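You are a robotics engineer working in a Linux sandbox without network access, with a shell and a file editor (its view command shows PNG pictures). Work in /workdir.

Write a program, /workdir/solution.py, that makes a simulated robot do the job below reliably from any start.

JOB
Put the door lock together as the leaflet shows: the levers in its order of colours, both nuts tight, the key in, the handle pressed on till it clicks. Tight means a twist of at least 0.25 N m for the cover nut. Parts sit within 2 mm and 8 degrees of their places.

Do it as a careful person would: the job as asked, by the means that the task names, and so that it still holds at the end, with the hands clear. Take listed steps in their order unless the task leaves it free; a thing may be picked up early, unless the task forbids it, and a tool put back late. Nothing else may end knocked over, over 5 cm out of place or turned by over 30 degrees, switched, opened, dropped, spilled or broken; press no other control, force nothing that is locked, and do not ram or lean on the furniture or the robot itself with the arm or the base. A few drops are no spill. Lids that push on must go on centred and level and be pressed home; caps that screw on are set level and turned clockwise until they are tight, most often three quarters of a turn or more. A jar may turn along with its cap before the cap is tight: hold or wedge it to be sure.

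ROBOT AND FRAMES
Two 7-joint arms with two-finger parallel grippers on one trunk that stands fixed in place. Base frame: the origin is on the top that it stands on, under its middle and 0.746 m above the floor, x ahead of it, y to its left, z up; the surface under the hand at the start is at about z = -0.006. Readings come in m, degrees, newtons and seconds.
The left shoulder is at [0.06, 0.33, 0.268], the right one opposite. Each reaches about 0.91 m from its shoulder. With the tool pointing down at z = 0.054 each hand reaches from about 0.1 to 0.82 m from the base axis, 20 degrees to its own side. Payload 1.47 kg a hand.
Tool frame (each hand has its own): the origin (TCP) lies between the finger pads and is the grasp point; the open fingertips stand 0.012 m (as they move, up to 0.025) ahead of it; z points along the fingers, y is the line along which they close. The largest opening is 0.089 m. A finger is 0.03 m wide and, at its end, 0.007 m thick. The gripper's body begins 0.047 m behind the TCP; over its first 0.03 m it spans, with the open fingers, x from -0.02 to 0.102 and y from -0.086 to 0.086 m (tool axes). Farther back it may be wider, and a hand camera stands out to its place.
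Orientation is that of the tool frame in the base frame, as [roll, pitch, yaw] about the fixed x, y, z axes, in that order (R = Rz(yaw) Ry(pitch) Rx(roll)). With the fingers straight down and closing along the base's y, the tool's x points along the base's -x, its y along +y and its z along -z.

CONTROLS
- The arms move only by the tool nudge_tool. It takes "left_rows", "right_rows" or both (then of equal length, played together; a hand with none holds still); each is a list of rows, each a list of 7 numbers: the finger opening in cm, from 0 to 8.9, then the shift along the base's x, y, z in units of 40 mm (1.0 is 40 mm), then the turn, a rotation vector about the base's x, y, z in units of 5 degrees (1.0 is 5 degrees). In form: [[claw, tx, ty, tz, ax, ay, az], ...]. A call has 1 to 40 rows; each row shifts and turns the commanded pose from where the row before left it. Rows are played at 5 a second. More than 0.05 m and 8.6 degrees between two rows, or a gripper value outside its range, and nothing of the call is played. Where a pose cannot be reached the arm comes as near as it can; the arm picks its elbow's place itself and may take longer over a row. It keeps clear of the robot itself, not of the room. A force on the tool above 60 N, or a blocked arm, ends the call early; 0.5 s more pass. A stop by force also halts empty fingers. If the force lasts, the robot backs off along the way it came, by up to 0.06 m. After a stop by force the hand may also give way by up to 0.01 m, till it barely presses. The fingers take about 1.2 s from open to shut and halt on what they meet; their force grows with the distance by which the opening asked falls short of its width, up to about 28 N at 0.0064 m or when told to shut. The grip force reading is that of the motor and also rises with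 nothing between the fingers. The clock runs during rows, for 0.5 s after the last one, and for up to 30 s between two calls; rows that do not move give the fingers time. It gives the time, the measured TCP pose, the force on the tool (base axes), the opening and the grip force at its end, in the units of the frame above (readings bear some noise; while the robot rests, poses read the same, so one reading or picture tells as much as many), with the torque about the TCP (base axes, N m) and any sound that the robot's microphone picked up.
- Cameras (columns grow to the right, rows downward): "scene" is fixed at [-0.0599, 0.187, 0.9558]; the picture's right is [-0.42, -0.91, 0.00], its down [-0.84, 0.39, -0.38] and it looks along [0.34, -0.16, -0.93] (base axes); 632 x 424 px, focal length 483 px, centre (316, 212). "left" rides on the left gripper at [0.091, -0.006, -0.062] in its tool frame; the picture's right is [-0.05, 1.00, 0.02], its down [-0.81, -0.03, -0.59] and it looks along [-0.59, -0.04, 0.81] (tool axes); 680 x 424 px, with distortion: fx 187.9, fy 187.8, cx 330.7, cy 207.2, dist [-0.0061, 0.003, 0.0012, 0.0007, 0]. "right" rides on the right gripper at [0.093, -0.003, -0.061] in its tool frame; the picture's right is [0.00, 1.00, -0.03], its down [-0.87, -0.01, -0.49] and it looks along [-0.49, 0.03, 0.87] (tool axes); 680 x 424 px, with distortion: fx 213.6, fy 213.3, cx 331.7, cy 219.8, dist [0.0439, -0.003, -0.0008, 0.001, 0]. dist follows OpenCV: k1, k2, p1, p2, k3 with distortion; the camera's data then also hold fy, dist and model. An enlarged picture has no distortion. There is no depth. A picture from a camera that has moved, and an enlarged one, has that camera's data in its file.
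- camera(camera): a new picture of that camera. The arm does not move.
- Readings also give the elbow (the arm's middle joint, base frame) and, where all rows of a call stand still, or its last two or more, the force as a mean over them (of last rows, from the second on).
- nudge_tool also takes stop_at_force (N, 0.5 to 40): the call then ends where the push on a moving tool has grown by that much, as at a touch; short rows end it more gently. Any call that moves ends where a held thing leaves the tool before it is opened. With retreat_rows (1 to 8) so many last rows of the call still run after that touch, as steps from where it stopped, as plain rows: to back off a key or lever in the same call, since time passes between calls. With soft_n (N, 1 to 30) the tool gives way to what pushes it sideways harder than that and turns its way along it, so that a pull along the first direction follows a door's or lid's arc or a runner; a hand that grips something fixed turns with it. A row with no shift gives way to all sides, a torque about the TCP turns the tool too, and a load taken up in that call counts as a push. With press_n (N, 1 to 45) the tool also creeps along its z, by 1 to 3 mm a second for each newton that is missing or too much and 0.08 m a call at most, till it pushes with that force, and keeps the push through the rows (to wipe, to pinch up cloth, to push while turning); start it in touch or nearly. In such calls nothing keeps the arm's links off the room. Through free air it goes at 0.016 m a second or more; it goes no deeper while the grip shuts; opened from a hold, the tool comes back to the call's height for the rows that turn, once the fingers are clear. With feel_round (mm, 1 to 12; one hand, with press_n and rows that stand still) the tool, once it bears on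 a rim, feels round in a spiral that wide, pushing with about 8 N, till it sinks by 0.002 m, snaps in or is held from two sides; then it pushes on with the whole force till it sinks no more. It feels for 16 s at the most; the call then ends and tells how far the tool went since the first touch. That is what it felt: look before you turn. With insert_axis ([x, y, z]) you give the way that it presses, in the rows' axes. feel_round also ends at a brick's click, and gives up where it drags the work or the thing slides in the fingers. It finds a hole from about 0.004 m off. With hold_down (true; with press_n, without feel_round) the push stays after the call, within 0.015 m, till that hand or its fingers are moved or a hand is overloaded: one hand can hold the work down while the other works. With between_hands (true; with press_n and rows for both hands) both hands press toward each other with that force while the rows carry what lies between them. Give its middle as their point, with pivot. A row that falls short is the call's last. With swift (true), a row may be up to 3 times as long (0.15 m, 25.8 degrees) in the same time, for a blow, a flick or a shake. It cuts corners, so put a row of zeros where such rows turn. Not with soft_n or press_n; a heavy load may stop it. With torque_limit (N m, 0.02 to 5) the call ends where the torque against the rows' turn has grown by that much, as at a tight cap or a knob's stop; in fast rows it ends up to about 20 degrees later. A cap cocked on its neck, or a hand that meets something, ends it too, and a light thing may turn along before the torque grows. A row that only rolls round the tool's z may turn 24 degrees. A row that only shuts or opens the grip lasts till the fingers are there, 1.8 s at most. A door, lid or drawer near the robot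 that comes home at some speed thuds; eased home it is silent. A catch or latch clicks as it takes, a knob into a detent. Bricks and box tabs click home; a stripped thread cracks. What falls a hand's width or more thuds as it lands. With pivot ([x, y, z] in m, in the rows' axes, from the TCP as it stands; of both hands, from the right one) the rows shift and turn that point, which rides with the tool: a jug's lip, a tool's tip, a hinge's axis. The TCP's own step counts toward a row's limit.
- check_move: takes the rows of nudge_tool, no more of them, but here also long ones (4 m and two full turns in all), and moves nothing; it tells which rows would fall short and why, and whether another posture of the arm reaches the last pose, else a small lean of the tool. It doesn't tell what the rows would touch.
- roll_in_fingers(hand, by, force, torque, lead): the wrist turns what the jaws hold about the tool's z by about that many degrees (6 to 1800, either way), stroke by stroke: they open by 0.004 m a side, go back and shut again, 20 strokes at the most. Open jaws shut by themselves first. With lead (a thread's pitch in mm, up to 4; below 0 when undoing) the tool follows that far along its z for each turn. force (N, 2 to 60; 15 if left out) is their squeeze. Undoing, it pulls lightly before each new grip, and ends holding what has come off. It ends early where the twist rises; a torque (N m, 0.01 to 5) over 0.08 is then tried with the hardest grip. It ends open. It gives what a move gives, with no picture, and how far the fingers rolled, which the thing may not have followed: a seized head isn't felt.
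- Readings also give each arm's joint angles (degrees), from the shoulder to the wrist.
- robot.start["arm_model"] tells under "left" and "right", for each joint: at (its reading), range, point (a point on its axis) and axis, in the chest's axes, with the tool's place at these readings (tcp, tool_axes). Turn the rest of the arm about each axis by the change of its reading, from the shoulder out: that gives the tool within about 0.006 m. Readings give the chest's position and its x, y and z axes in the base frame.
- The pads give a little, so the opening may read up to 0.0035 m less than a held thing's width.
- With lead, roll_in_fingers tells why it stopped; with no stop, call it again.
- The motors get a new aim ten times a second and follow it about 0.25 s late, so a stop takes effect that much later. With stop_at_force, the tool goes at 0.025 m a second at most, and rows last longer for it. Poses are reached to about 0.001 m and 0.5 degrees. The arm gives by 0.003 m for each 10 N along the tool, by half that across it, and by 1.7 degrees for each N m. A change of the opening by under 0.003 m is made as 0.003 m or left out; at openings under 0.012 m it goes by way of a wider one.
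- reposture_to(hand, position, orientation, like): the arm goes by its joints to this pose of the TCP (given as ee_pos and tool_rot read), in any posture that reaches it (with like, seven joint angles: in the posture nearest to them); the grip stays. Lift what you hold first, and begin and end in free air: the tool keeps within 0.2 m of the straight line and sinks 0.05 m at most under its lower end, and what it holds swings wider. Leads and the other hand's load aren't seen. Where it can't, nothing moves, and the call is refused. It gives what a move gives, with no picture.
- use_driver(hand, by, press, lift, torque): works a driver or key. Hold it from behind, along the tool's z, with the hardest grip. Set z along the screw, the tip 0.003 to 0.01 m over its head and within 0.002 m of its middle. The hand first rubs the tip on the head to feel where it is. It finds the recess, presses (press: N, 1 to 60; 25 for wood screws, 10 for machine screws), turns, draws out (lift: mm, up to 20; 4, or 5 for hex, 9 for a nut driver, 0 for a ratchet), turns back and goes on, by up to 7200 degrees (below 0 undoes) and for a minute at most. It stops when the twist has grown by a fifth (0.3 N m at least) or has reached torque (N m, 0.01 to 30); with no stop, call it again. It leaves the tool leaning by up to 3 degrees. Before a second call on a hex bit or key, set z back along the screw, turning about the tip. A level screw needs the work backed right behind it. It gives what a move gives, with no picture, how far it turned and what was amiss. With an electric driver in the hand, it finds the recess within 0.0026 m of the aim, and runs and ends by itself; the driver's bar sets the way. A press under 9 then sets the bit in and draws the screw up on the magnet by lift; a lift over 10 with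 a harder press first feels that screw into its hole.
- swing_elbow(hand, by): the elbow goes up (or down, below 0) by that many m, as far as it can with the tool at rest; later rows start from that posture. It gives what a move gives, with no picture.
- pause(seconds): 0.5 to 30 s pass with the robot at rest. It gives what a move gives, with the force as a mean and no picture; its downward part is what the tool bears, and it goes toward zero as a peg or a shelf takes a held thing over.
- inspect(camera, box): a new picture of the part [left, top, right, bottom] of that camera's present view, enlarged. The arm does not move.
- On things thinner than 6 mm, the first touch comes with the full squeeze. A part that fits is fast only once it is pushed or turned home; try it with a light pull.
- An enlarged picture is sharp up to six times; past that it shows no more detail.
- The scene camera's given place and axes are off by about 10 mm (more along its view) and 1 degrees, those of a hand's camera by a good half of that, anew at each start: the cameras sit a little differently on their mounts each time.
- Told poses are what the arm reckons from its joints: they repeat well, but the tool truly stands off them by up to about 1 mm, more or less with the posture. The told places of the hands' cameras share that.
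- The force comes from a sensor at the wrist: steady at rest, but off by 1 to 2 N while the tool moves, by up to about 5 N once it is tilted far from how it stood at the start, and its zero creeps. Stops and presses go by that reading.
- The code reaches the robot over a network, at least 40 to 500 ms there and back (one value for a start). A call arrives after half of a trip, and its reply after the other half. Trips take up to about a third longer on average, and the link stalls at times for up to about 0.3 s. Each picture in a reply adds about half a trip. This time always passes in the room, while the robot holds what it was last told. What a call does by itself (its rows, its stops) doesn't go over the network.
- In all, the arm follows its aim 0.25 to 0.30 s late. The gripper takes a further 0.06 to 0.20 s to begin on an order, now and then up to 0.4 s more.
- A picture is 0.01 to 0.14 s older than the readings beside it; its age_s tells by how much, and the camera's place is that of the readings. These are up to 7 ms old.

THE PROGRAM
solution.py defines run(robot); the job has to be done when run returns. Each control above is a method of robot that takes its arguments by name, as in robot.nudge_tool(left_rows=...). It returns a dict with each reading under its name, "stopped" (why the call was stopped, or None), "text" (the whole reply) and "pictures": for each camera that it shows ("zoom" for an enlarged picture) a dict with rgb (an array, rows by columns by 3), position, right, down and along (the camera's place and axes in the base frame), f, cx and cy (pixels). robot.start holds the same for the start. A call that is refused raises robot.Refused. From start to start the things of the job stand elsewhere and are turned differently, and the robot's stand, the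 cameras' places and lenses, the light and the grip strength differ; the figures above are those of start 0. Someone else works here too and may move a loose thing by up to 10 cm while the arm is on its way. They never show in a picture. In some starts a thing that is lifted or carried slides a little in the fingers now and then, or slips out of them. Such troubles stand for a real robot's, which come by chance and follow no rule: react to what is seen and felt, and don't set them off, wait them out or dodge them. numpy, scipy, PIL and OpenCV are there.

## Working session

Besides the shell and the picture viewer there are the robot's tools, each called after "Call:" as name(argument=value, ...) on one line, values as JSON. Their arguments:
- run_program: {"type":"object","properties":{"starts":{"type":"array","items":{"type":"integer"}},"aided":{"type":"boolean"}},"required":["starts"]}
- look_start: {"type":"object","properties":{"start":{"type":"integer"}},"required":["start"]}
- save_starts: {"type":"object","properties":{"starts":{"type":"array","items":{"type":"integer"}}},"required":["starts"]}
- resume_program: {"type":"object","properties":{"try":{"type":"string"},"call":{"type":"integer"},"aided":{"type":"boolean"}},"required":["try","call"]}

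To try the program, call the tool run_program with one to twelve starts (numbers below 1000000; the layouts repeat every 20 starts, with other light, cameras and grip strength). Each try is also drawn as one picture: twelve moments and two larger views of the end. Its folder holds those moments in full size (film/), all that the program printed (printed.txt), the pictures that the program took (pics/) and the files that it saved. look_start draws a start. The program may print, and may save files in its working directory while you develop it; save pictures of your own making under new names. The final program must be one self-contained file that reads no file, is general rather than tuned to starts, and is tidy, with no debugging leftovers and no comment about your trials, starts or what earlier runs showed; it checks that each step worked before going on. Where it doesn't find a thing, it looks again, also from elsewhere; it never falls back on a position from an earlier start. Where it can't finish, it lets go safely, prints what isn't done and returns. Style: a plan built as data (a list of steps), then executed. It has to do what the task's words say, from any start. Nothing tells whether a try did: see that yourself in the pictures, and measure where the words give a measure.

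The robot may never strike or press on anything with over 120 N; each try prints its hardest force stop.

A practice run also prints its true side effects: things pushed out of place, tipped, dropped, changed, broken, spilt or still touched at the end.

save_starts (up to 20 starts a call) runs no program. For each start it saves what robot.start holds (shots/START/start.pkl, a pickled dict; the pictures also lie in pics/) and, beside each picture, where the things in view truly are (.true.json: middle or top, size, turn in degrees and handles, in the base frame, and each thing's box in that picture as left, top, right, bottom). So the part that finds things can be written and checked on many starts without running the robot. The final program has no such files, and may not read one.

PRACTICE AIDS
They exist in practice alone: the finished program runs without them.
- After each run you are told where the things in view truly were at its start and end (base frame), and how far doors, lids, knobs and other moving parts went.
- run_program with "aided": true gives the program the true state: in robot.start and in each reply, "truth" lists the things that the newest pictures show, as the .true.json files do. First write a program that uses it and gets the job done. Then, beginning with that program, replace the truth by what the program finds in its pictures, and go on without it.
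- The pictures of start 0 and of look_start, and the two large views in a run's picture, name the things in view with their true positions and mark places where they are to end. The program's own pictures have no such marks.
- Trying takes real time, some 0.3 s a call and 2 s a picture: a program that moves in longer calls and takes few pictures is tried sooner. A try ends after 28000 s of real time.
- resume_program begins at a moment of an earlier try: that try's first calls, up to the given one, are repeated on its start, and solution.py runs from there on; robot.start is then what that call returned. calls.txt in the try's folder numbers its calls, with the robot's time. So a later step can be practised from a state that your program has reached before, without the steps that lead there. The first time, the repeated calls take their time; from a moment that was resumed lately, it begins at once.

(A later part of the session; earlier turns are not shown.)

```bash
cd /workdir && cat src/55_arm.py src/65_bench.py
```

```text
# ---------------------------------------------------------------- driving an arm

WIDE_OPEN = 89.0
BARE_HAND = np.array([(x, y, 25.0) for x in (-16, 16) for y in (-45, 45)] + [(102, 0, -47)])


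class Setback(Exception):
    """Something went wrong that a fresh attempt may mend."""


def camera_pose(picture):
    T = pose(*1000 * np.asarray(picture["position"]))
    T[:3, :3] = Rotation.from_matrix(np.c_[picture["right"], picture["down"], picture["along"]]).as_matrix()
    return T


class Arm:
    """One arm with its gripper and its camera."""

    def __init__(self, robot, hand, readings, room):
        self.robot, self.hand, self.readings, self.room = robot, hand, readings, room
        self.other = self.part = self.hold = self.held = self.source = None
        self.aim = self.tool = self.told_pose()
        self.station, self.offers = self.joints, 0
        self.opening, self.calibrated, self.pressing, self.clicked = WIDE_OPEN, False, False, False
        self.lens = robot.camera(camera=hand)["pictures"][hand]
        self.told_mount = self.mount = inv(self.tool) @ camera_pose(self.lens)

    def reading(self, name):
        return np.array(self.readings[f"{self.hand}_{name}"], float)

    def told_pose(self):
        T = pose(*1000 * self.reading("ee_pos"))
        T[:3, :3] = Rotation.from_euler("xyz", self.reading("tool_rot"), degrees=True).as_matrix()
        return T

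    @property
    def joints(self):
        return self.reading("joint angles") * JOINT_SIGN[self.hand]

    @property
    def gap(self):
        return 1000 * float(self.reading("finger_gap"))

    @property
    def holding(self):
        return self.part is not None and self.gap > max(self.hold.width - 4 - 3 * self.hold.spare, self.opening + 1.2)

    @property
    def load(self):
        """Points of the hand and of what it holds, in the tool's frame."""
        return BARE_HAND if self.part is None else np.vstack([BARE_HAND, apply(self.held, self.part.shape.sample(40))])

    @property
    def fingers(self):
        return draw_fingers(self.gap).moved(self.tool)

    @property
    def spheres(self):
        """Centres and radii of the spheres that enclose the arm and what it holds."""
        centres, radii, _ = arm_spheres(self.hand, self.joints)
        points = apply(self.tool, self.load[len(BARE_HAND):])
        return np.vstack([centres, points]), np.r_[radii, np.full(len(points), 8)]

    def call(self, control, **arguments):
        try:
            reply = getattr(self.robot, control)(**arguments)
        except self.robot.Refused as refusal:
            raise Setback(f"the robot refused {control}: {refusal}") from refusal
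        self.readings.update(reply)
        self.tool = self.told_pose()
        self.clicked |= bool(re.search("heard.*(snap|click)", reply["text"]))
        return reply

    def steer(self, *targets, step=25.0, turn=8.0, **options):
        """Leads the aim straight through the tool poses, by at most `step` and `turn` a row."""
        rows, targets = [], [skirting(target) for target in targets]
        for a, b in itertools.pairwise((self.aim, *targets)):
            shift, swing = b[:3, 3] - a[:3, 3], turn_of(b @ inv(a))
            n = int(max(norm(shift) / step, norm(swing) / turn)) + 1
            rows += [[self.opening / 10, *(shift / 40 / n).tolist(), *(swing / 5 / n).tolist()]] * n
        for first in range(0, len(rows), 40):
            reply = self.call("nudge_tool", **{f"{self.hand}_rows": rows[first:first + 40]}, **options)
            if reply["stopped"]:
                break
        self.aim = targets[-1]
        return reply

    def move(self, *targets, step=25.0, turn=8.0, **options):
        """Goes through the tool poses, and checks that the hand has followed."""
        reply = self.steer(*targets, step=step, turn=turn, **options)
        miss = np.inf if reply["stopped"] or "press_n" in options else norm((self.tool - self.aim)[:3, 3])
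        if miss > 10 or "out of reach" in reply["text"]:
            self.aim = self.tool
        if miss > 20 and (miss < np.inf or not options):
            self.room.refused[self.hand] += [self.station, self.joints]
            raise Setback(f"the {self.hand} hand did not get there: {reply['stopped'] or 'out of reach'}")
        return reply

    def creep(self, target, force=4.0, step=1.0):
        """Goes toward a pose until it touches something; tells whether it did."""
        return bool(self.move(target, step=step, stop_at_force=force)["stopped"])

    def lower(self, depth, force=4.0, step=1.0):
        return self.creep(pose(z=-depth) @ self.aim, force, step)

    def weigh(self):
        self.call("pause", seconds=0.6)
        return -self.reading("ft_force")[2]

    def press(self, force, rows=1, *targets, **options):
        """Pushes straight down for some rows, and on the way through any further poses."""
        self.pressing = True
        self.move(*[self.aim] * rows, *targets, press_n=force, insert_axis=[0, 0, -1], **options)

    def push_till_click(self, forces):
        """Pushes with one force after another until it clicks or the fingers slide off, then eases off."""
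        start, tare = self.aim, self.reading("ft_force")
        for force in forces:
            if self.clicked or norm((self.tool - start)[:3, 3]) > 10:
                break
            lack = force + self.reading("ft_force") - tare
            self.steer(pose(*np.clip(lack / 2, -2, 2)) @ self.aim, stop_at_force=15)
        self.move(start, pose(z=10) @ start, step=3)

    def lift_off(self):
        """Ends a push; the arm has sprung under it, so the tool only follows after a while."""
        start = self.tool[2, 3]
        for _ in range(8):
            if self.pressing:
                self.move(pose(z=15) @ self.aim, step=5)
                self.pressing = self.tool[2, 3] < start + 10

    def rise(self):
        """Lifts the hand and its load straight up, clear of the things on the table."""
        self.lift_off()
        lack = self.room.table + HOVER - apply(self.aim, self.load)[:, 2].min()
        if lack > 1:
            self.move(*(pose(z=lack * share) @ self.aim for share in np.linspace(0.2, 1, int(lack / 15) + 2) ** 2))

    def grip(self, opening):
        if opening != self.opening:
            self.opening = float(opening)
            self.call("nudge_tool", **{f"{self.hand}_rows": [[self.opening / 10] + [0.0] * 6]})

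    def reposture(self, q):
        """Turns the joints evenly to a posture; tells whether the robot would."""
        T = link_poses(self.hand, q)[-1]
        try:
            reply = self.call("reposture_to", hand=self.hand, position=(T[:3, 3] / 1000).tolist(),
                              orientation=Rotation.from_matrix(T[:3, :3]).as_euler("xyz", degrees=True).tolist(),
                              like=(q * JOINT_SIGN[self.hand]).tolist())
        except Setback:
            return False
        self.aim = self.tool if reply["stopped"] else T
        if reply["stopped"]:
            raise Setback(f"the {self.hand} arm was stopped: {reply['stopped']}")
        return True

    def follow(self, stations):
        """Goes through postures. A refused stretch is taken in short steps, close to a base by straight ones."""
        for goal in itertools.filterfalse(self.reposture, stations):
            steps = np.linspace(self.joints, goal, int(norm(goal - self.joints) / 30) + 2)[1:]
            for q in itertools.filterfalse(self.reposture, steps):
                self.move(link_poses(self.hand, q)[-1])
                if norm(q - self.joints) > 40:
                    raise Setback(f"the {self.hand} arm does not get into its posture")

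    def go(self, goal):
        """Goes to a posture through free air; one that it cannot get to is shunned from then on."""
        stations, self.station = route(self.room, self.hand, self.joints, goal, self.load, self.other.spheres), goal
        try:
            if not stations:
                raise Setback(f"the {self.hand} arm finds no free way")
            self.follow(stations)
        except Setback:
            self.room.refused[self.hand].append(goal)
            raise

    def park(self):
        if norm(self.joints - HOME[self.hand]) > 20:
            self.go(HOME[self.hand])

    def travel(self, goal):
        """Goes to a posture once the other arm is out of the way."""
        self.other.park()
        self.go(goal)

    def look(self, points, margin=1.1):
        """An enlarged picture that holds as many of the points as the camera sees."""
        lens = self.lens
        ahead = apply(inv(self.tool @ self.mount), points)
        ahead = np.clip(ahead / np.maximum(ahead[:, 2:], 1), -2, 2)
        matrix = np.array([[lens["f"], 0, lens["cx"]], [0, lens.get("fy", lens["f"]), lens["cy"]], [0, 0, 1]])
        uv = cv2.projectPoints(ahead, np.zeros(3), np.zeros(3), matrix, np.array(lens.get("dist", [0] * 5), float))[0]
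        size = np.array(lens["rgb"].shape[1::-1])
        low, high = np.clip([uv.min((0, 1)), uv.max((0, 1))], 0, size)
        half = size * np.clip(margin * ((high - low) / size).max(), 1 / 6, 0.9) / 2
        middle = np.clip((low + high) / 2, half, size - half)
        frame = np.rint(np.r_[middle - half, middle + half]).astype(int).tolist()
        picture = self.call("inspect", camera=self.hand, box=frame)["pictures"]["zoom"]
        self.tool = tool = camera_pose(picture) @ inv(self.told_mount)
        return View(picture["rgb"], tool @ self.mount, picture["f"], np.array([picture["cx"], picture["cy"]]) - 0.5,
                    (self.fingers + self.other.fingers).weighted(0), tool)

    def calibrate(self):
        """Finds how the camera truly sits on the hand from pictures of the fingers."""
        if self.calibrated:
            return
        self.grip(WIDE_OPEN)
        fingers = draw_fingers(self.gap)
        points = fingers.edges[:, :3]
        views = [replace(self.look(apply(self.tool, points[side * points[:, 1] > 0]), 1.4), screens=Shape())
                 for side in (-1, 1)]
        tool, slack = views[-1].tool, (4, 4, 4, 0.6, 0.6, 0.6)
        starts = (tool @ pose(*shift) for shift in itertools.product((-9, -3, 3, 9), repeat=3))
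        best = max((fit(fingers, start, views, slack, 8) for start in starts), key=lambda f: f.score)
        best = fit(fingers, best.pose, views, slack, 1)
        if best.score < 0.55:
            raise Setback(f"the {self.hand} camera cannot make out the fingers")
        self.mount, self.calibrated = inv(best.pose) @ tool @ self.mount, True
# ---------------------------------------------------------------- finding things on the bench

SURVEY_X, SURVEY_HEIGHT = 330.0, 400.0
GLIMPSED, FOUND, CONFIRMED, CERTAIN = 0.3, 0.4, 0.46, 0.58
ASKEW = 0.06
LEDGES = 0, 8, 16, 24, 32
STRAY = 320.0


class Defeat(Exception):
    """The job cannot be finished."""


def overhead(x, y, z, yaws=range(0, 360, 30)):
    """Camera poses that look straight down; at yaw 0 the hand is on the camera's left."""
    return [pose(x, y, z, yaw + 180) @ DOWN for yaw in yaws]


def around(point, reach):
    return np.array([(*corner, 0) for corner in rectangle(-reach, reach, -reach, reach)]) + point


class Bench:
    """The two arms, and what is known of the things on the table."""

    def __init__(self, robot):
        self.room, self.size, self.parts, self.views = Room(), 1.0, list_parts(1.0), []
        readings = dict(robot.start)
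        left, right = self.arms = [Arm(robot, hand, readings, self.room) for hand in HANDS]
        left.other, right.other = right, left
        centres, radii, _ = arm_spheres(right.hand, right.joints)
        self.room.right = min(self.room.right, (centres[:, 1] - radii).min())

    @property
    def case(self):
        return self.parts["case"]

    @property
    def stand(self):
        return self.parts["stand"]

    @property
    def loose(self):
        return [part for part in self.parts.values() if not part.lost and part.fitted is None]

    def assembly(self, but=None):
        """The case with what is in it so far, in the case's frame."""
        return sum((part.shape.moved(part.fitted).weighted(0.5) for part in self.parts.values()
                    if part.fitted is not None and part is not but), self.case.shape)

    def surroundings(self, but=None):
        """All things other than one."""
        shapes = [part.shape.moved(part.place) for part in self.loose if part not in (but, self.case)]
        return sum(shapes, self.assembly(but).moved(self.case.place))

    def look_of(self, part, place=None):
        """What shows of a thing: the case with its contents, and a shaft as far as it stands out of the stand."""
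        if part.socketed and self.berthed(part, place):
            return part.shape.stressed(STAND_TOP - part.rest, 0)
        return self.assembly() if part is self.case else part.shape

    def berth(self, part):
        return self.stand.place @ pose(*part.berth[:2], part.rest)

    def expected(self, part):
        """Where a part was last, or should wait; None if it may lie anywhere."""
        if part.place is not None:
            return apply(part.place, part.shape.middle)[:2]
        return self.berth(part)[:2, 3] if part.berth else None

    def berthed(self, part, place):
        """Whether a place is the one on the stand where a part waits."""
        if not part.berth or place is None or self.stand.place is None:
            return False
        off = inv(self.berth(part)) @ place
        return norm(off[:2, 3]) < part.berth[2] + 3 and abs(off[2, 3]) < 6 and tilt_of(off) < 15

    def socket(self, part):
        """The hole in the stand or in the lock that a part stands in, if any."""
        holes = (self.berth(part), self.case.place @ part.seat) if part.socketed and tilt_of(part.place) < 15 else ()
        return next((part.nearest(hole, part.place) for hole in holes if norm((hole - part.place)[:3, 3]) < 9), None)

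    def vacancies(self, part, grip):
        """Poses in which a gripped part can be laid on the table where it, or one not much smaller, has lain."""
        for yaw in range(0, 360 if grip.spare else part.period or 1, 90):
            T = pose(yaw=yaw) @ part.laid(grip.frame)
            extent = part.shape.moved(T).extent
            for other in self.parts.values():
                gone = other.home is not None and (other is part or other.fitted is not None)
                if gone and np.all((extent - other.shape.extent)[:2] < 32):
                    yield other.home @ T

    def place_of(self, thing):
        return thing.place if thing.fitted is None else self.case.place @ thing.fitted

    def beside(self, thing, points):
        """How far points are beside a thing, seen from above."""
        edges = thing.shape.edges[:, :2]
        return box_distance(apply(inv(self.place_of(thing)), points)[..., :2], edges.min(0), edges.max(0))

    def colour_fits(self, part, T, views):
        """Whether a labelled part shows the right colour; its brass back glares, or is like the yellow one's face."""
< truncated lines 324-325 >
....sum()).colours(label))
        if part.colour is None or tilt_of(T) < 90:
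            return part.colour in (None, shown)
        taken = [self.place_of(other) for other in self.parts.values() if other.colour == "yellow" and not other.lost]
        return shown in ("yellow", None) and all(norm(apply(T - place, part.shape.middle)) > 8 for place in taken)

    def accept(self, part):
        """Counts a part as fitted if it lies in its seat; tells whether it does."""
        if part.fitted is None and part.seated(inv(self.case.place) @ part.place):
            part.fitted = inv(self.case.place) @ part.place
        return part.fitted is not None

    def note(self, part, place):
        for other in self.parts.values():
            if part is self.stand and self.berthed(other, other.place):
                other.place = place @ inv(part.place) @ other.place
        if part.coiled:
            roll = rotation(0, np.degrees(np.arctan2(*place[2, 1:3])))
            part.shape, place = part.shape.moved(roll), place @ inv(roll)
        if part.grips and not part.rest and not part.tried:
            part.home = pose(*apply(place, part.shape.middle)[:2], self.room.table, yaw_of(place))
        part.place, part.lost = place, False

    def visit(self, cameras):
        """Brings the hand that gets there most easily to one of the camera poses."""
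        options = [(*self.room.best_posture(arm.hand, camera @ inv(arm.mount)), arm)
                   for camera in cameras for arm in self.arms if arm.part is None]
        options = [(cost + norm(q - arm.joints) / 300, q, arm) for cost, q, arm in options if cost < np.inf]
        for _, q, arm in sorted(options, key=lambda option: option[0])[:4]:
            with contextlib.suppress(Setback):
                arm.travel(q)
                arm.grip(WIDE_OPEN)
                arm.calibrate()
                return arm
        raise Setback("no camera gets to where it should look")

    def hover(self, point, height):
        """Brings a camera over a point, or else part of the way there from the case."""
        for x, y in np.linspace(point[:2], self.case.place[:2, 3], 5)[:3]:
            with contextlib.suppress(Setback):
                return self.visit(overhead(x, y, self.room.table + height))
        raise Setback("no camera gets to where it should look")

    def sweep(self, x, y, yaws):
        """Pictures of a strip across the table, if a camera gets over it."""
        with contextlib.suppress(Setback):
            arm = self.visit(overhead(x, y, SURVEY_HEIGHT, yaws))
            for across, along in itertools.product(((-340, 20), (-20, 340)), ((-300, -50), (-70, 180))):
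                tile = [(*corner, SURVEY_HEIGHT) for corner in rectangle(*across, *along)]
                self.views.append(arm.look(apply(arm.tool @ arm.mount, tile), 1.0))

    def close_chart(self, point, reach, cell, views):
        """A chart of the table round a point; fresh pictures of it are added to the views."""
        point = np.r_[point[:2], self.room.table + 20]
        arm = self.hover(point, 300)
        views += [arm.look(around(corner, 0.6 * reach), 1.0) for corner in around(point, reach / 2)]
        return Chart(views, point - reach, point + reach, cell)

    def may_lie(self, part, points):
        """Which points a part may lie at: not far off, not on its twin, nor on other things unless it was disturbed."""
        sheet, *corners = self.room.blocks["leaflet"]
        free = (self.room.distance(points) > -60) & (box_distance(apply(inv(sheet), points), *corners) > 3)
        if self.expected(part) is not None:
            free &= norm(points[..., :2] - self.expected(part)) < STRAY
        for other in self.parts.values():
            twin = not part.colour and np.array_equal(other.shape.edges, part.shape.edges)
            if other is not part and not other.lost and (twin or other.fitted is None and not part.disturbed):
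                free &= self.beside(other, points) > 2
        return free

    def sightings(self, part, chart, count=6):
        """What looks like a part on a chart, the likeliest first."""
        found = []
        if part.berth and not self.stand.lost:
            berth = self.berth(part)
            found += chart.candidates(self.look_of(part, berth), berth[2, 3], yaw_of(berth) + np.array([-45, 45]),
                                      count + 2, lambda points: norm(points - berth[:3, 3]) < part.berth[2])
        rests = [(UP, height) for height in {0, part.rest} if not part.berth]
        if part.fallen:
            rests = itertools.product(part.attitudes, LEDGES)
        for attitude, height in rests:
            shape, yaws = self.look_of(part).moved(attitude), (0, 360 if abs(attitude[2, 2]) < 0.9 else part.period)
            found += [replace(f, pose=f.pose @ attitude) for f in chart.candidates(
                shape, self.room.table + height, yaws, count, lambda points: self.may_lie(part, points))]
        return ranked(found)

    def find(self, part, chart):
        for found in self.sightings(part, chart):
            if found.score > (FOUND if part.berth else CONFIRMED) and self.colour_fits(part, found.pose, chart.views):
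                return self.note(part, found.pose)

    def judged(self, part, found, views):
        """A fit, marked down if the part would be in the table or hover over it, or shows the wrong colour."""
        points = apply(found.pose, part.shape.surface())
        height = points[:, 2].min() - self.room.table
        borne = any(not thing.lost and self.beside(thing, points).min() < 0 for thing in (self.case, self.stand))
        doubt = 0.3 * (height < -3) + 0.15 * (not borne and height > 3 + (0 if part.berth else part.rest))
        return replace(found, score=(found.score / part.clarity - doubt) * self.colour_fits(part, found.pose, views))

    def circle(self, point, reach):
        """Pictures of the place round a point from three sides."""
        return [self.hover(spot, 235).look(around(point, reach), 1.0) for spot in disc(65, *point[:2], 3)]

    def examine(self, part, point):
        """The best fit of a part at a point, level or askew."""
        reach, slack = norm(part.shape.extent) / 2 + 8, (3, 3, 4, part.wobble, part.wobble, 4)
        views, fits = self.circle(point, reach), []
        for view in views:
            fits += self.sightings(part, Chart([view], point - reach, point + reach, reach / 60), 1)[:4]
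        fits = ranked(match(self.look_of(part, f.pose), f.pose, views, slack) for f in fits)
        if part.fallen:
            for level in {round(tilt_of(f.pose) / 90): f for f in fits[::-1]}.values():
                askew = match(part.shape, level.pose, views, (3, 3, 4, 8, 8, 4), (0, 0, 6, 16, 16, 0))
                fits.append(replace(askew, score=askew.score - ASKEW))
        return ranked(self.judged(part, found, views) for found in fits)[0]

    def rummage(self, part, spot):
        """The best fit of a part that lies at any angle on other things, not in them: from afar, then from close by."""
        def judge(found):
            sunk = things.holds(apply(pose(z=1.5) @ found.pose, part.shape.surface())).mean()
            return self.judged(part, replace(found, score=found.score - ASKEW - sunk), views)

        point, things = np.r_[spot, self.room.table + 15], self.surroundings(part)
        for reach in (100, norm(part.shape.extent) / 2 + 8):
            views = self.circle(point, reach)
            best = tumbled_fits(part.shape, part.tumbles, views, point, reach, judge)[0]
            point = apply(best.pose, part.shape.middle)
        return best

    def finds(self, part, spot, views, examined):
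        """The fits of a part at the likeliest points round a spot that have not been examined yet."""
        def promise(found):
            return found.score - norm(apply(found.pose, part.shape.middle)[:2] - spot) / 1500

        chart, limit = self.close_chart(spot, 180, 1.0, views), len(examined) + 3
        for found in sorted(self.sightings(part, chart), key=promise, reverse=True):
            point = apply(found.pose, part.shape.middle)
            new = len(examined) < limit and all(norm((point - other)[:2]) > 12 for other in examined)
            if new and found.score > GLIMPSED and self.colour_fits(part, found.pose, views):
                examined.append(point)
                yield self.examine(part, point)
        if part.fallen:
            yield self.rummage(part, spot)

    def seek(self, part):
        """Looks for a lost part, round where it is expected and in the case, and then all over the bench."""
        last, case, views, examined, best = self.expected(part), self.expected(self.case), [], [], Fit(None)
        if last is None:
            spots = [(x, case[1] + y) for y in (-130, 130, 400, -400) for x in (440, 190)]
        else:
            spots = [last] * (1 if part.disturbed else 2) + [case] * int(25 < norm(case - last) < STRAY)
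            spots += list(disc(130, *last, 5))
        for spot, enough in zip(spots, CONFIRMED + np.linspace(0.05, -0.01, len(spots))):
            with contextlib.suppress(Setback):
                for found in self.finds(part, spot, views, examined):
                    best = ranked([best, found])[0]
                    if best.score > CERTAIN:
                        break
            if best.score > enough:
                self.note(part, best.pose)
                return self.fence()
            part.disturbed = True
        if part.place is None or not part.grips:
            raise Defeat(f"the {part.name} is nowhere to be found")
        part.place = None
        return self.seek(part)

    def fence(self):
        """Keeps the arms from whatever stands to the left of this job's things, and from the wall to their right."""
        left = max(apply(part.place, part.shape.middle)[1] for part in self.parts.values() if not part.lost)
        sheet, low, high = UNSEEN_LEAFLET
        self.room.blocks["other leaflet"] = sheet, low, (-left - 70, *high[1:])
        self.room.blocks["other job"] = pose(), (130, left + 70, -50), (700, 1200, self.room.table + CLUTTER)


def find_case(bench):
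    """Finds the case; seen from several heights, it tells the parts' size and the table's height."""
    room, shape = bench.room, draw_case()
    shift = len(bench.views)
    for y, yaw in ((250, 180), (20, 0), (-190, 0)):
        bench.sweep(SURVEY_X - shift, y - 2 * shift, [yaw])
    chart = Chart(bench.views, (10, -800), (640, 540), 2.5)
    rough = chart.candidates(shape, room.table, height_slack=6, stretch=0.03)[0]
    if rough.score < GLIMPSED:
        raise Setback("the case is not to be found")
    x, y, room.table = rough.pose[:3, 3]
    room.right = min(room.right, y - 100)
    lows = [pose(x, y, room.table + 85, yaw) @ pose(-15) @ DOWN for yaw in range(0, 360, 30)]
    cost, q, arm, low = min(((*room.best_posture(arm.hand, pose(z=120) @ low, low), arm, low)
                             for arm in bench.arms for low in lows), key=lambda option: option[0])
    if cost == np.inf:
        raise Setback("the case is out of reach")
    arm.travel(q)
    arm.calibrate()
    found, eyes, rays = rough, [], []
    for height in (120, 80, 40, 0):
        arm.move(pose(z=height) @ low)
        view = arm.look(apply(rough.pose, shape.sample(200)))
        for reach in (6, 3):
            found = match(shape.scaled(rough.size), found.pose, [view], (4, 4, 4, 0.5, 0.5, 2), (8, 8, 8, 0, 0, 0),
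                          reach=reach, sure=0.6)
        if found.score < CONFIRMED:
            raise Setback("the case is not where it was seen")
        eyes.append(view.camera[:3, 3])
        rays.append(found.pose[:3, 3] - eyes[-1])
    spread = rays - np.mean(rays, axis=0)
    stretch = -np.sum(spread * eyes) / np.sum(spread ** 2)
    if (eyes + stretch * np.array(rays)).std(0).max() > 1.5:
        raise Setback("the case moved while it was measured")
    x, y, room.table = eyes[-1] + stretch * rays[-1]
    bench.size = stretch * rough.size
    bench.parts = list_parts(bench.size)
    bench.note(bench.case, pose(x, y, room.table, yaw_of(found.pose)))
    arm.rise()
    if y < -100:
        bench.sweep(SURVEY_X, max(room.right + 60, y - 220), [0])


def find_leaflet(bench, y):
    """Looks for the leaflet from in front of it; gives the arm that looks, and the sheet's pose and size."""
    arm = bench.visit([pose(320, y, 380, -90) @ rotation(0, 48) @ DOWN @ pose(yaw=roll)
                       for roll in (0, 30, 150, 180, 210, 330)])
    views = [arm.look(apply(arm.tool @ arm.mount, around((x, 0, 400), 200)), 1.0) for x in (-160, 160)]
    chart, room, fits = Chart(bench.views + views, (400, y - 400), (760, y + 400), 2.5), bench.room, []
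    for size in np.arange(0.8, 1.2, 0.02):
        sheet = draw_leaflet().scaled(size)
        for guess in chart.search(Shape(sheet.edges[sheet.edges[:, 2] < 175 * size]), room.table, (-120, -60), 2):
            found = fit(sheet, guess, views, (4, 4, 1, 0.3, 0.3, 2), 8, 0.01)
            fits.append(replace(found, size=size * found.size))
    best = max(fits, key=lambda found: found.score * min(found.seen, 500))
    if best.score < 0.62:
        raise Setback("the leaflet is not to be found")
    sheet = best.pose @ LEAFLET_SLOPE
    room.blocks["leaflet"] = sheet, best.size * np.array([-222, 0, -300]), best.size * np.array([222, 322, 0])
    room.back = apply(sheet, (0, 322 * best.size, 0))[0] + 20
    return arm, sheet, best.size


def read_leaflet(bench):
    """Reads the order of the levers' colours from the leaflet's panels, from as many places as it takes."""
    order = [None] * len(LEVERS)
    for shift in (0, 60, -60, 150, -150):
        with contextlib.suppress(Setback):
            arm, sheet, size = find_leaflet(bench, bench.case.place[1, 3] + shift)
            for k, label in enumerate(LEAFLET_LABELS):
                patch = apply(sheet, size * np.vstack([around((*label, 0), reach) for reach in (0.5, 1, 1.5, 2, 2.5)]))
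                order[k] = colour_of(arm.look(patch).colours(patch)) or order[k]
            if set(order) == set(LEVER_HUES):
                for name, colour in zip(LEVERS, order):
                    bench.parts[name].colour = colour
                return
    raise Defeat("the leaflet's colours cannot be read")


def find_parts(bench):
    y = bench.case.place[1, 3]
    chart = Chart(bench.views, (10, y - 520), (640, y + 520))
    for part in bench.parts.values():
        if part.lost and not part.berth:
            bench.find(part, chart)
    bench.fence()
    bench.room.right = min(bench.room.right, bench.surroundings().edges[:, 1].min() - 130)
    if bench.stand.lost:
        bench.seek(bench.stand)
    chart = bench.close_chart(apply(bench.stand.place, (0, 10, 0)), 125, 0.7, [])
    for part in bench.parts.values():
        if part is bench.stand or part.berth:
            bench.find(part, chart)
        if part.lost:
            bench.seek(part)
```

```bash
cd /workdir && cat src/20_kinematics.py src/50_room.py src/70_steps.py
```

```text
# ---------------------------------------------------------------- arm kinematics

HANDS = ("left", "right")
SHOULDER = {"left": np.array([60.0, 330.0, 268.0]), "right": np.array([60.0, -330.0, 268.0])}
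JOINT_SIGN = {"left": np.array([-1, 1, -1, 1, -1, 1, -1]), "right": np.ones(7)}
JOINT_LOW = np.array([-175.0, -116, -175, -3, -175, -95, -175])
JOINT_HIGH = np.array([175.0, 118, 175, 181, 175, 169, 175])
UPPER_ARM, FOREARM, WRIST = (52.5, 0, 293.0), (-77.5, 0, 342.5), (-76.0, 0, 97.0)
FLANGE_TO_TOOL = pose(0, 0, 149.8, 180)


def link_poses(hand, q):
    """Poses of the seven links and of the tool for joint angles q (..., 7)."""
    q = np.asarray(q, float)
    offsets = (SHOULDER[hand], (0, 0, 0), (0, 0, 0), UPPER_ARM, FOREARM, (0, 0, 0), WRIST)
    T, out = np.eye(4), []
    for k, offset in enumerate(offsets):
        T = T @ pose(*offset) @ rotation(1 if k % 2 else 2, q[..., k])
        out.append(T)
    return out + [T @ FLANGE_TO_TOOL]


def postures(hand, T, spacing=4.0, margin=(6, 6, 6, 3, 6, 6, 6)):
    """Joint angles that reach tool pose T, sampled along the last joint."""
    q7 = np.repeat(np.arange(-172, 173, spacing), 2)
    link6 = T @ inv(FLANGE_TO_TOOL) @ rotation(2, -q7) @ inv(pose(*WRIST))
    v = np.einsum("nji,nj->ni", link6[:, :3, :3], SHOULDER[hand] - link6[:, :3, 3])
    a, b = np.array(UPPER_ARM), np.array(FOREARM)
    with np.errstate(invalid="ignore"):
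        bend = np.arccos((norm(v) ** 2 - a @ a - b @ b) / (2 * norm(a) * norm(b)))
        q4 = np.degrees(bend + np.arctan2(a[0], a[2]) - np.arctan2(b[0], b[2]))
        u = -b - rotation(1, -q4)[:, :3, :3] @ a
        q5 = np.degrees(np.arcsin(-v[:, 1] / u[:, 0]))
        q5[1::2] = wrap(180 - q5[1::2])
        q6 = np.degrees(np.arctan2(u[:, 0] * np.cos(np.radians(q5)), u[:, 2]) - np.arctan2(v[:, 0], v[:, 2]))
        R = link6 @ rotation(1, -q6) @ rotation(2, -q5) @ rotation(1, -q4)
        q1 = np.degrees(np.arctan2(R[:, 1, 2], R[:, 0, 2]))
        q2 = np.degrees(np.arccos(np.clip(R[:, 2, 2], -1, 1)))
        q3 = np.degrees(np.arctan2(R[:, 2, 1], -R[:, 2, 0]))
        q = wrap(np.vstack([np.c_[q1, q2, q3, q4, q5, q6, q7], np.c_[q1 + 180, -q2, q3 + 180, q4, q5, q6, q7]]))
        return q[np.all((q > JOINT_LOW + margin) & (q < JOINT_HIGH - margin), axis=1)]


def nearest_posture(hand, T, like):
    q = postures(hand, T)
    return q[norm(q - like).argmin()]


def beads(*stations):
    """Overlapping spheres (x, y, z, radius) strung along the given ones."""
    out = [np.array(stations[:1], float)]
    for a, b in itertools.pairwise(np.array(stations, float)):
        n = int(np.ceil(norm(b[:3] - a[:3]) / min(a[3], b[3])))
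        out.append(np.linspace(a, b, n + 1)[1:])
    return np.vstack(out)


LINK_SPHERES = (
    (0, beads((0, 0, -230, 52), (0, 0, -100, 48), (0, 0, 0, 50))),
    (1, beads((0, 75, 0, 58), (0, 75, 105, 48), (0, 0, 115, 48), (0, 0, 180, 48))),
    (2, beads((0, 0, 200, 48), (52, 0, 293, 50))),
    (3, beads((0, -80, 0, 52), (-60, -75, 80, 42), (-77, 0, 120, 42))),
    (4, beads((0, 0, -170, 42), (0, -20, -130, 38), (0, -75, -70, 30), (0, -65, 0, 40))),
    (5, beads((0, 0, 0, 42), (-76, 0, -30, 44), (-76, 0, 90, 42))),
    (7, beads((0, -33, -75, 32), (0, 33, -75, 32))),
    (7, beads((55, 0, -105, 22), (93, 0, -68, 22))),
    (8, beads((0, -35, -45, 28), (0, -12, 0, 16), (0, 12, 0, 16), (0, 35, -45, 28))),
    (7, beads((0, 0, -120, 45))),
    (8, beads((0, 0, 24, 8))),
)


def arm_spheres(hand, q):
    """Centres (..., n, 3), radii and link numbers of the spheres that enclose an arm.

    Link 8 is the fingers; the last two spheres are the flange and the fingertips.
    """
    T = link_poses(hand, q)
    T.append(T[-1])
    mirror = (1, JOINT_SIGN[hand][0], 1)
    centres = [s[:, :3] * mirror @ np.swapaxes(T[k][..., :3, :3], -1, -2) + T[k][..., None, :3, 3]
               for k, s in LINK_SPHERES]
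    return (np.concatenate(centres, axis=-2), np.concatenate([s[:, 3] for _, s in LINK_SPHERES]),
            np.concatenate([np.full(len(s), k) for k, s in LINK_SPHERES]))
# ---------------------------------------------------------------- room for the arms

CLUTTER, RACKS = 85.0, 18.0
HOVER = 100.0
BODY_MARGIN, FLANGE_MARGIN, BASE_ROOM = 18.0, 130.0, 92.0
UNSEEN_LEAFLET = pose(430, 0, 0, -90) @ LEAFLET_SLOPE, (-900, 0, -300), (900, 330, 0)
HOME = {"left": np.array([5.0, -20, 0, 70, 0, 130, 0]), "right": np.array([-40.0, -35, 20, 80, 0, 135, 0])}
PARKED = {hand: arm_spheres(other, HOME[other])[:2] for hand, other in (HANDS, HANDS[::-1])}


def sphere_gap(centres, radii, others, other_radii, axis=(-1, -2)):
    """The least gap between two sets of spheres; with axis -1, for each of the first set."""
    squares = ((centres ** 2).sum(-1)[..., None] + (others ** 2).sum(-1)[..., None, :]
               - 2 * centres @ np.swapaxes(others, -1, -2))
    return (np.sqrt(np.maximum(squares, 0)) - radii[:, None] - other_radii).min(axis)


def from_base(points):
    """The level way to each point from the axis of the nearer arm's base."""
    return points[..., :2] - np.where(points[..., 1:2] > 0, SHOULDER["left"][:2], SHOULDER["right"][:2])


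def trespass(tips):
    """How far fingertips are inside the bulging zone that the robot keeps free round a base."""
    return np.interp(tips[..., 2], (0, 10, 20, 40, 110), (77, 81, 89, 94, 108)) - norm(from_base(tips))


def skirting(tool):
    """A tool pose, shifted out of that zone."""
    tips = apply(tool, (0, 0, 24))
    return pose(*unit(from_base(tips)) * max(trespass(tips) + 1, 0)) @ tool


def joint_path(*stations):
    return np.vstack([np.linspace(a, b, int(np.abs(b - a).max() / 5) + 3) for a, b in itertools.pairwise(stations)])


@dataclass
class Room:
    """What the arms keep clear of. Walls are taken to stand just beyond what has been seen of the table."""
    table: float = -5.0
    right: float = -440.0
    back: float = 660.0
    blocks: dict = field(default_factory=lambda: {"leaflet": UNSEEN_LEAFLET})
    refused: dict = field(default_factory=lambda: {hand: [] for hand in HANDS})

    def distance(self, points):
        pole = norm(points[..., :2] - (-40, 0)) - np.where(points[..., 2] < 110, 65, 45)
        gaps = [points[..., 1] - self.right, self.back - points[..., 0], pole]
        return np.min(gaps + [box_distance(apply(inv(T), points), *ends) for T, *ends in self.blocks.values()], axis=0)

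    def clearance(self, hand, q, load=None):
        """How near an arm comes to the room or the robot. A load, as points on the tool, also clears the clutter."""
        centres, radii, links = arm_spheres(hand, q)
        arm, near, far = (links > 0) & (links < 8), links < 2, links > 4
        over_table = centres[..., 2] - self.table - np.where(links < 7, CLUTTER, RACKS)
        to_robot = np.minimum(sphere_gap(centres[..., far, :], radii[far], centres[..., near, :], radii[near]),
                              sphere_gap(centres, radii, *PARKED[hand]))
        gaps = [(self.distance(centres) - radii)[..., arm].min(-1),
                3 * (norm(from_base(centres[..., -2, :])) - FLANGE_MARGIN), -40 * trespass(centres[..., -1, :]),
                ((over_table - radii) * np.where(links < 7, 1, 3))[..., arm].min(-1),
                np.maximum(to_robot - BODY_MARGIN, to_robot / 2)]
        if load is not None:
            tool = link_poses(hand, q)[-1]
            points = load @ np.swapaxes(tool[..., :3, :3], -1, -2) + tool[..., None, :3, 3]
            gaps += [self.distance(points).min(-1), 4 * (points[..., 2].min(-1) - self.table - CLUTTER),
                     sphere_gap(points, np.zeros(len(load)), centres[..., near, :], radii[near])]
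        return np.min(gaps, axis=0)

    def strain(self, hand, q):
        """How awkward each posture is; infinite where it would touch something."""
        gap = self.clearance(hand, q)
        spare = np.c_[np.minimum(q - JOINT_LOW, JOINT_HIGH - q), q[:, 3] - 23]
        cost = (q[:, 2] ** 2 + q[:, 4] ** 2) / 80 ** 2 + (5 * np.exp(-spare / 12) + 50 * np.exp(-spare / 4)).sum(1)
        cost += 8 * np.exp(-gap / 20) + 40 * np.exp(-gap / 6)
        for posture in self.refused[hand]:
            cost += np.select([norm((q - posture)[:, :6]) < near for near in (15, 30)], (np.inf, 20))
        return np.where(gap > 5, cost, np.inf)

    def best_posture(self, hand, high, low=None, wrist=1):
        """The strain and joint angles at tool pose `high`, from which the tool can go straight on to `low`.

        The wrist should bend to the side that the sign of `wrist` tells: bending it over swings the tool wide.
        """
        q = postures(hand, skirting(high))
        below = q if low is None else postures(hand, low)
        if not len(q) or not len(below):
            return np.inf, None
        jump = np.abs(q[:, None] - below)[..., [0, 2, 4, 6]].max(-1)
        cost = (self.strain(hand, q) + (self.strain(hand, below) + (jump / 25) ** 4).min(1)) / 2
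        cost += 25 * (wrist * q[:, 5] < 0)
        return cost.min(), q[cost.argmin()]


def route(room, hand, start, goal, load, other=None):
    """Postures that lead from start to goal, each reached by turning all joints evenly, or None."""
    def gaps(q):
        gap = room.clearance(hand, q, load)
        return gap if other is None else np.minimum(gap, sphere_gap(*arm_spheres(hand, q)[:2], *other))

    def free(a, b):
        path = joint_path(a, b)
        trail = link_poses(hand, path)[-1][:, :3, 3]
        chord = np.linspace(trail[0], trail[-1], 20)
        if norm(trail[:, None] - chord).min(1).max() > 170 or trail[:, 2].min() < chord[:, 2].min() - 40:
            return False
        gap = gaps(path)
        gone = np.arange(len(gap)) - 2
        return np.all(gap >= np.minimum(15, np.minimum(gap[0] + gone, gap[-1] + gone[::-1])))

    if other is not None and sphere_gap(*arm_spheres(hand, goal)[:2], *other) < 0:
        return None
    if free(start, goal):
        return [goal]
    lifts = np.array([(0, -up, 0, -out, 0, up + out, 0) for up, out in ((6, 0), (3, 10), (15, 0), (10, 20), (25, -10))])
    lifted = (np.linspace(start, goal, 5)[:, None] + lifts).reshape(-1, 7)
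    scatter = np.random.default_rng(0).normal(size=(24, *lifted.shape)) * np.linspace(5, 40, 24)[:, None, None]
    vias = np.vstack([lifted, np.r_[start[:6], goal[6]], np.r_[goal[:6], start[6]], *(lifted + scatter)])
    vias = np.clip(vias, JOINT_LOW + 10, JOINT_HIGH - 10)
    trees = [[start]], [[goal]]
    for via in vias[gaps(vias) > 15]:
        nearest = [sorted(tree, key=lambda way: 40 * len(way) + norm(way[-1] - via))[:3] for tree in trees]
        out, back = ways = [next((way + [via] for way in some if free(way[-1], via)), None) for some in nearest]
        if out and back:
            return out[1:] + back[-2::-1]
        for tree, way in zip(trees, ways):
            tree += [way] if way else []
    return None
# ---------------------------------------------------------------- choosing a grip

WRIST_COSTS = {1: 0, -1: 16}
DETOUR_COST = 40
NO_WAY = np.inf, None, None


def cheapest(options):
    return min(options, key=lambda option: option[0], default=NO_WAY)


def hindrance(bench, part, place, grip, points):
    """The cost of a grip that has little room among the points or over the table, or is like one that was tried."""
    tool, room = place @ grip.tool, grip.room(place, points)
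    if grip.sunk:
        room = min(room, leeway(grip.tool, grip.width + 8, part.shape.surface()))
    likeness = sum((tool[:3, 1] @ tried[:3, 1]) ** 2 for tried in part.tried if norm((tool - tried)[:3, 3]) < 30)
    return (3 * np.exp(-room / 2) + 30 * max(-room, 0) * max(-room, 1)
            + 30 * max(bench.room.table - 0.5 - grip.lowest(place), 0) + 60 * abs(tool[2, 1]) + 10 * likeness ** 2)


def approach(bench, arm, part, place, grip, wrist=1):
    """The cheapest way for an arm to hold a part at a place: cost, the part's pose, and the posture over it.

    The hand comes from above, and the camera should see part and case.
    """
    poses = [T for T in part.alike(place) if tilt_of(T @ grip.frame) < 70 and grip.lowest(T) > bench.room.table - 3]
    if not poses:
        return NO_WAY
    things = bench.surroundings(part)
    points, options = things.surface(), []
    case = apply(pose(z=-30) @ bench.case.place, bench.case.shape.sample(100))
    for T in poses:
        low, sample = T @ grip.tool, apply(T, part.shape.sample(20))
        high = pose(z=bench.room.table + HOVER + 5 - sample[:, 2].min()) @ low
        cost, q = bench.room.best_posture(arm.hand, high, low, wrist)
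        if cost < np.inf:
            eye = (low @ arm.mount)[:3, 3]
            cost += hindrance(bench, part, T, grip, points) + 10 * things.hides(sample, eye, 20).mean()
            options.append((cost + 250 * max(part.shape.moved(T).hides(case, eye).mean() - 0.8, 0), T, q))
    return cheapest(options)


def to_seat(bench, arm, part, grip, wrist=1):
    """The approach to a part's seat."""
    seat = pose(z=part.drop) @ bench.case.place @ part.seat
    cost, place, q = NO_WAY if grip.spare else approach(bench, arm, part, seat, grip, wrist)
    if cost < np.inf and grip.sunk and grip.room(place, bench.surroundings(part).surface()) < 1:
        return NO_WAY
    return cost, place, q


def to_vacancy(bench, arm, part, grip, wrist=1):
    """The approach to a vacant place where a part can be gripped anew, if possible away from where it was."""
    def option(place):
        cost, T, q = approach(bench, arm, part, place, grip, wrist)
        near = norm(apply(place, part.shape.middle)[:2] - bench.expected(part)) < 20
        return cost + DETOUR_COST * (1 + 10 * near), T, q

    return cheapest(map(option, bench.vacancies(part, grip)))


def onward(bench, arm, part, grip, wrist=1):
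    """What it costs to get a held part on: to its seat, into the other hand, or else to a vacant place."""
    cost = 0 if grip.spare and any(part.takeovers(grip)) else to_seat(bench, arm, part, grip, wrist)[0]
    return cost if cost < DETOUR_COST else min(cost, to_vacancy(bench, arm, part, grip, wrist)[0])


def shortlist(bench, part, options):
    """The most promising of many grips."""
    points = bench.surroundings(part).surface()
    points = points[bench.beside(part, points) < 60]
    return sorted(options, key=lambda grip: grip.cost + hindrance(bench, part, part.place, grip, points))[:16]


def choose(bench, part):
    """The arm and the grip that suit both where the part lies and where it goes; the tool leans only if it must."""
    best = NO_WAY
    improvised = shortlist(bench, part, part.improvised_grips()) if part.fallen and bench.socket(part) is None else []
    for wrist, grip, arm in itertools.product(WRIST_COSTS, part.leaning_grips + improvised, bench.arms):
        penalty = WRIST_COSTS[wrist] + grip.cost + DETOUR_COST * grip.spare
        if penalty < best[0]:
            cost, place, q = approach(bench, arm, part, part.place, grip, wrist)
            if penalty + cost < best[0]:
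                best = cheapest([best, (penalty + cost + onward(bench, arm, part, grip, q[5]), arm, grip, place, q)])
    if best[0] == np.inf:
        part.lost = True
        raise Setback(f"no hand can bring the {part.name} to its seat")
    return best[1:]


# ---------------------------------------------------------------- measuring from close by

def measure(arm, name, shape, guess, slack, spread, **options):
    view = arm.look(apply(guess, shape.sample(200)), 1.25)
    found = match(shape, guess, [view], slack, spread, **options)
    if found.score < FOUND:
        raise Setback(f"the {name} is not where it should be")
    return found.pose


def screens(bench, arm, part, place):
    """What may hide a part at a place from an arm's camera, in the part's frame."""
    shape = bench.surroundings(part)
    if arm.part:
        shape += arm.part.shape.moved(arm.tool @ arm.held)
    return shape.weighted(0).moved(inv(place))


def measure_loose(bench, arm, part, spread=6):
    """Looks where a thing lies; if it is not there, it counts as lost."""
    guess = part.place if part.grips else pose(*part.place[:2, 3], bench.room.table, yaw_of(part.place))
    shape = Shape(bench.look_of(part).edges, part.shape.solids) + screens(bench, arm, part, guess)
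    slack = 2.5, 2.5, 0.05 if part.coiled else 0.7, part.wobble, part.wobble, 2.5
    turn = np.degrees(spread / norm(shape.sample(50) - shape.middle).max()) if part.period else 0
    part.lost = True
    bench.note(part, measure(arm, part.name, shape, guess, slack, (spread, spread, 0, 0, 0, min(turn, 12)),
                             sure=0.72 if part.grips else 0.5))


def measure_socketed(bench, arm, part, socket):
    """Looks how a part stands in a socket, where it can only lean and turn."""
    part.place[:3, 3], part.lost = socket[:3, 3], True
    shape = part.shape + screens(bench, arm, part, part.place)
    bench.note(part, measure(arm, part.name, shape, part.place, (0.6, 0.6, 0.4, 3, 3, 4), (0, 0, 0, 5, 5, 8),
                             frame=pose(*socket[:3, 3])))


def measure_waiting(bench, arm, part, spread):
    """Looks where a part is to be taken from."""
    if bench.berthed(part, part.place):
        measure_loose(bench, arm, bench.stand)
    if bench.socket(part) is None:
        measure_loose(bench, arm, part, spread)
    else:
        measure_socketed(bench, arm, part, bench.socket(part))


def fit_held(bench, arm, views, search):
    """Adds a view, in the tool's frame, and gives the held part's pose there that fits them all, if any.

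    Only a shaft's tip tells how it has swung. A spring's coils may show anywhere along it, and tell nothing that way.
    """
    part, frame = arm.part, arm.held @ arm.hold.frame
    view = arm.look(apply(arm.tool @ arm.held, part.shape.sample(200)), 1.3)
    hiding = view.screens + bench.surroundings(part).weighted(0)
    views.append(replace(view, camera=arm.mount, screens=hiding.moved(inv(view.tool))))
    shape, slack = part.shape.stressed(2, 5 if part.socketed else 1), (1.5, 3 if part.coiled else 0.3, 0.5, 0.5, 1.5, 1)
    found = match(shape, arm.held, views, slack, search * np.array([4, 0, 0, 0, 8, 6]), frame, 3)
    offset = inv(frame) @ found.pose @ arm.hold.frame
    offset[1, 3] *= not part.coiled
    return None if found.seen and found.score < FOUND else frame @ offset @ inv(arm.hold.frame)


def measure_held(bench, arm, free=True):
    """Looks how the part sits in the fingers. In free air, what seems a slide has to show on another background too."""
    part, views, aim = arm.part, [], arm.aim
    if not arm.holding:
        raise Setback(f"the {part.name} is not in the fingers")
    held = fit_held(bench, arm, views, free or not part.socketed)
    if free and (held is None or norm(apply(held - arm.held, part.shape.sample(50))).max() > 1.2):
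        arm.move(pose(z=15) @ aim)
        held = fit_held(bench, arm, views, True)
        arm.move(aim)
    if held is None:
        put_back(arm)
        raise Setback(f"the {part.name} sits askew in the fingers")
    arm.held = held


def measure_fitted(bench, arm, part, guess, slack=(1.5, 1.5, 0.3), spread=(0,) * 6):
    """Looks how a part sits in the case; its pose is in the case's frame."""
    guess = bench.case.place @ guess
    shape = part.shape + screens(bench, arm, part, guess)
    return inv(bench.case.place) @ measure(arm, part.name, shape, guess, (*slack, part.wobble, part.wobble, 3), spread)


def measure_mate(bench, arm, part):
    """How far the part that another goes onto is off its own seat; while it is hidden, the last look at it holds."""
    if not part.mate:
        return pose()
    mate = bench.parts[part.mate]
    with contextlib.suppress(Setback):
        mate.fitted = measure_fitted(bench, arm, mate, mate.fitted)
    return mate.fitted @ inv(mate.nearest(mate.seat, mate.fitted))


# ---------------------------------------------------------------- handling the parts

def lift(arm, tare):
    """Lifts the held part clear, also of an arm's base, unless something that it is caught in comes up with it."""
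    part, start = arm.part, arm.aim
    way = min(from_base(apply(start @ arm.held, part.shape.sample(200))), key=norm)
    aside = unit(way) * max(BASE_ROOM - norm(way), 0)
    arm.move(pose(*aside, 6) @ start, pose(*aside, 45) @ start, step=8)
    if arm.weigh() - tare > part.weight + 0.8:
        arm.creep(start, 5, 3)
        release(arm)
        raise Setback(f"the {part.name} is caught")
    arm.rise()


def release(arm):
    """Opens the fingers and draws them back; the part counts as lost until it has been seen again."""
    part = arm.part
    part.place, part.lost, arm.part = arm.tool @ arm.held, True, None
    arm.grip(min(max(arm.hold.width, arm.gap) + 5, WIDE_OPEN))
    arm.rise()


def put_back(arm):
    """Sets the held part down in the place that is kept for it."""
    posture, tool = arm.source
    arm.rise()
    arm.travel(posture)
    if not arm.creep(pose(z=12) @ tool, 5, 5):
        arm.creep(pose(z=-1) @ tool, 3)
    release(arm)


def close_on(arm, part, grip, held):
    """Shuts the fingers; tells whether they hold the part."""
    arm.grip(grip.width - 3 if part.coiled else 0)
    arm.part, arm.hold, arm.held, arm.offers = part, grip, held, 0
    return arm.holding and arm.gap < grip.width + 3


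def grasp(bench, part):
    """Takes hold of a part, and straightens it if it is in a socket; gives the arm and what it weighed before."""
    arm, grip, part.place, q = choose(bench, part)
    arm.travel(q)
    arm.calibrate()
    measure_waiting(bench, arm, part, 6)
    things = bench.surroundings(part)
    hemmed_in = part.fallen and grip.room(part.place, things.surface()) < 1
    points = (things + part.shape.moved(part.place)).surface()
    arm.grip(max(grip.width + np.arange(3, 6 if hemmed_in else 12, 2),
                 key=lambda gap: gap / 5 + min(leeway(part.place @ grip.tool, gap, points), 3)))
    (below, above), part.tried = part.span(grip), (*part.tried, part.place @ grip.tool)
    if arm.creep(part.place @ grip.raised(above + 15), 6, 5):
        raise Setback(f"the hand met something over the {part.name}")
    measure_waiting(bench, arm, part, 3)
    tool, tare, part.disturbed = part.place @ grip.tool, arm.weigh(), True
    if not arm.creep(part.place @ grip.raised(above + 3), 5, 4):
        if below < 1.4 and tilt_of(part.place @ grip.frame) < 3 and bench.beside(bench.case, tool[:3, 3]) > 0:
            arm.creep(pose(z=-3) @ tool, 3, 0.6)
        else:
            arm.creep(tool, 5, 3)
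    tool, shortfall = skirting(tool), (arm.tool - tool)[2, 3]
    if shortfall > 2.5:
        part.lost = len(part.tried) > 1
        part.hemmed_in = bench.case.lost = hemmed_in
        raise Setback(f"the fingers met something beside the {part.name}")
    if not close_on(arm, part, grip, inv(pose(z=shortfall) @ tool) @ part.place):
        release(arm)
        part.hemmed_in = bench.case.lost = hemmed_in
        raise Setback(f"the fingers missed the {part.name}")
    if bench.socket(part) is not None:
        arm.move(pose(z=1.5) @ bench.socket(part) @ inv(arm.held), turn=3)
    arm.source = q, arm.aim
    return arm, tare


def pick(bench, part):
    if part.hemmed_in:
        drag(bench, part)
    arm, tare = grasp(bench, part)
    lift(arm, tare)
    measure_held(bench, arm)
    return arm


def entrance(bench, arm, part, seat):
    """The pose in which a part starts on its way in, by the case and by the part that it goes onto."""
    measure_loose(bench, arm, bench.case)
    T = measure_mate(bench, arm, part) @ pose(z=part.entry - seat[2, 3]) @ seat
    return bench.case.place @ pose(*T[:2, 3], part.entry, yaw_of(T))


def offer(bench, arm, part):
    """Brings the held part just over its entry; gives its seat in the case's frame."""
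    cost, place, q = to_seat(bench, arm, part, arm.hold, arm.joints[5])
    detour, vacancy, posture = to_vacancy(bench, arm, part, arm.hold, arm.joints[5]) if cost > DETOUR_COST else NO_WAY
    if detour < cost:
        arm.source = posture, vacancy @ inv(arm.held)
    arm.offers += 1
    if detour < cost or cost == np.inf or arm.offers > 3:
        put_back(arm)
        raise Setback(f"the {part.name} has to be gripped anew")
    seat = inv(pose(z=part.drop) @ bench.case.place) @ place
    arm.travel(q)
    for height in (15, 3):
        measure_held(bench, arm)
        arm.move(pose(z=height) @ entrance(bench, arm, part, seat) @ inv(arm.held))
    return seat


def lead_in(bench, arm, part, seat):
    """Lowers the held part into its seat, feeling round for it if it bears on a rim."""
    def height():
        return (inv(bench.case.place @ seat) @ arm.tool @ arm.held)[2, 3] - part.drop

    arm.clicked = arm.other.clicked = False
    tare = arm.weigh()
    if arm.lower(height() + 2) and height() > 3.5:
        measure_held(bench, arm, free=False)
        if tilt_of(arm.tool @ arm.held) < 2.5:
            arm.press(5, feel_round=3)
            measure_held(bench, arm, free=False)
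        if height() > 3:
            arm.lift_off()
            lift(arm, tare - part.weight)
            raise Setback(f"the {part.name} does not go in")
    if not arm.holding:
        raise Setback(f"the {part.name} is not in the fingers")


def square_up(bench, arm, seat):
    """Turns the held part, and what it is keyed to, to the heading of its seat."""
    place = arm.aim @ arm.held
    turn = yaw_of(inv(place) @ bench.case.place @ seat)
    if abs(turn) > 1.5:
        arm.move(pose(z=0.5) @ place @ pose(yaw=turn) @ inv(arm.held), turn=2)


def let_go(bench, arm, part, seat):
    """Opens the fingers, and looks whether the part stays in its seat."""
    release(arm)
    try:
        part.fitted = seat
        measure_loose(bench, arm, bench.case)
        if part.socketed:
            measure_socketed(bench, arm, part, bench.case.place @ seat)
        else:
            bench.note(part, bench.case.place @ measure_fitted(bench, arm, part, seat, spread=(3, 3, 0, 0, 0, 8)))
    finally:
        part.fitted, bench.case.lost = None, False
    if not bench.accept(part):
        raise Setback(f"the {part.name} does not sit right")
    if not part.period:
        measure_mate(bench, arm, part)


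def set_in(bench, part):
    """Brings a part to its seat, from wherever it is by now."""
    arm = next((arm for arm in bench.arms if arm.part is part), None)
    for thing in (bench.case, bench.stand, part):
        if thing.lost:
            bench.seek(thing)
    if arm or not bench.accept(part):
        arm = arm or pick(bench, part)
        if arm.hold.spare:
            arm = hand_over(bench, arm)
        seat = offer(bench, arm, part)
        lead_in(bench, arm, part, seat)
        if part.mate and part.period:
            square_up(bench, arm, seat)
        let_go(bench, arm, part, seat)


def straighten(bench, part):
    """Stands a part upright if it leans in its socket."""
    for _ in range(2):
        set_in(bench, part)
        if tilt_of(part.fitted) > 2:
            seat, part.fitted = part.nearest(part.seat, part.fitted), None
            arm, _ = grasp(bench, part)
            arm.lower(4, 2, 0.6)
            let_go(bench, arm, part, seat)
```

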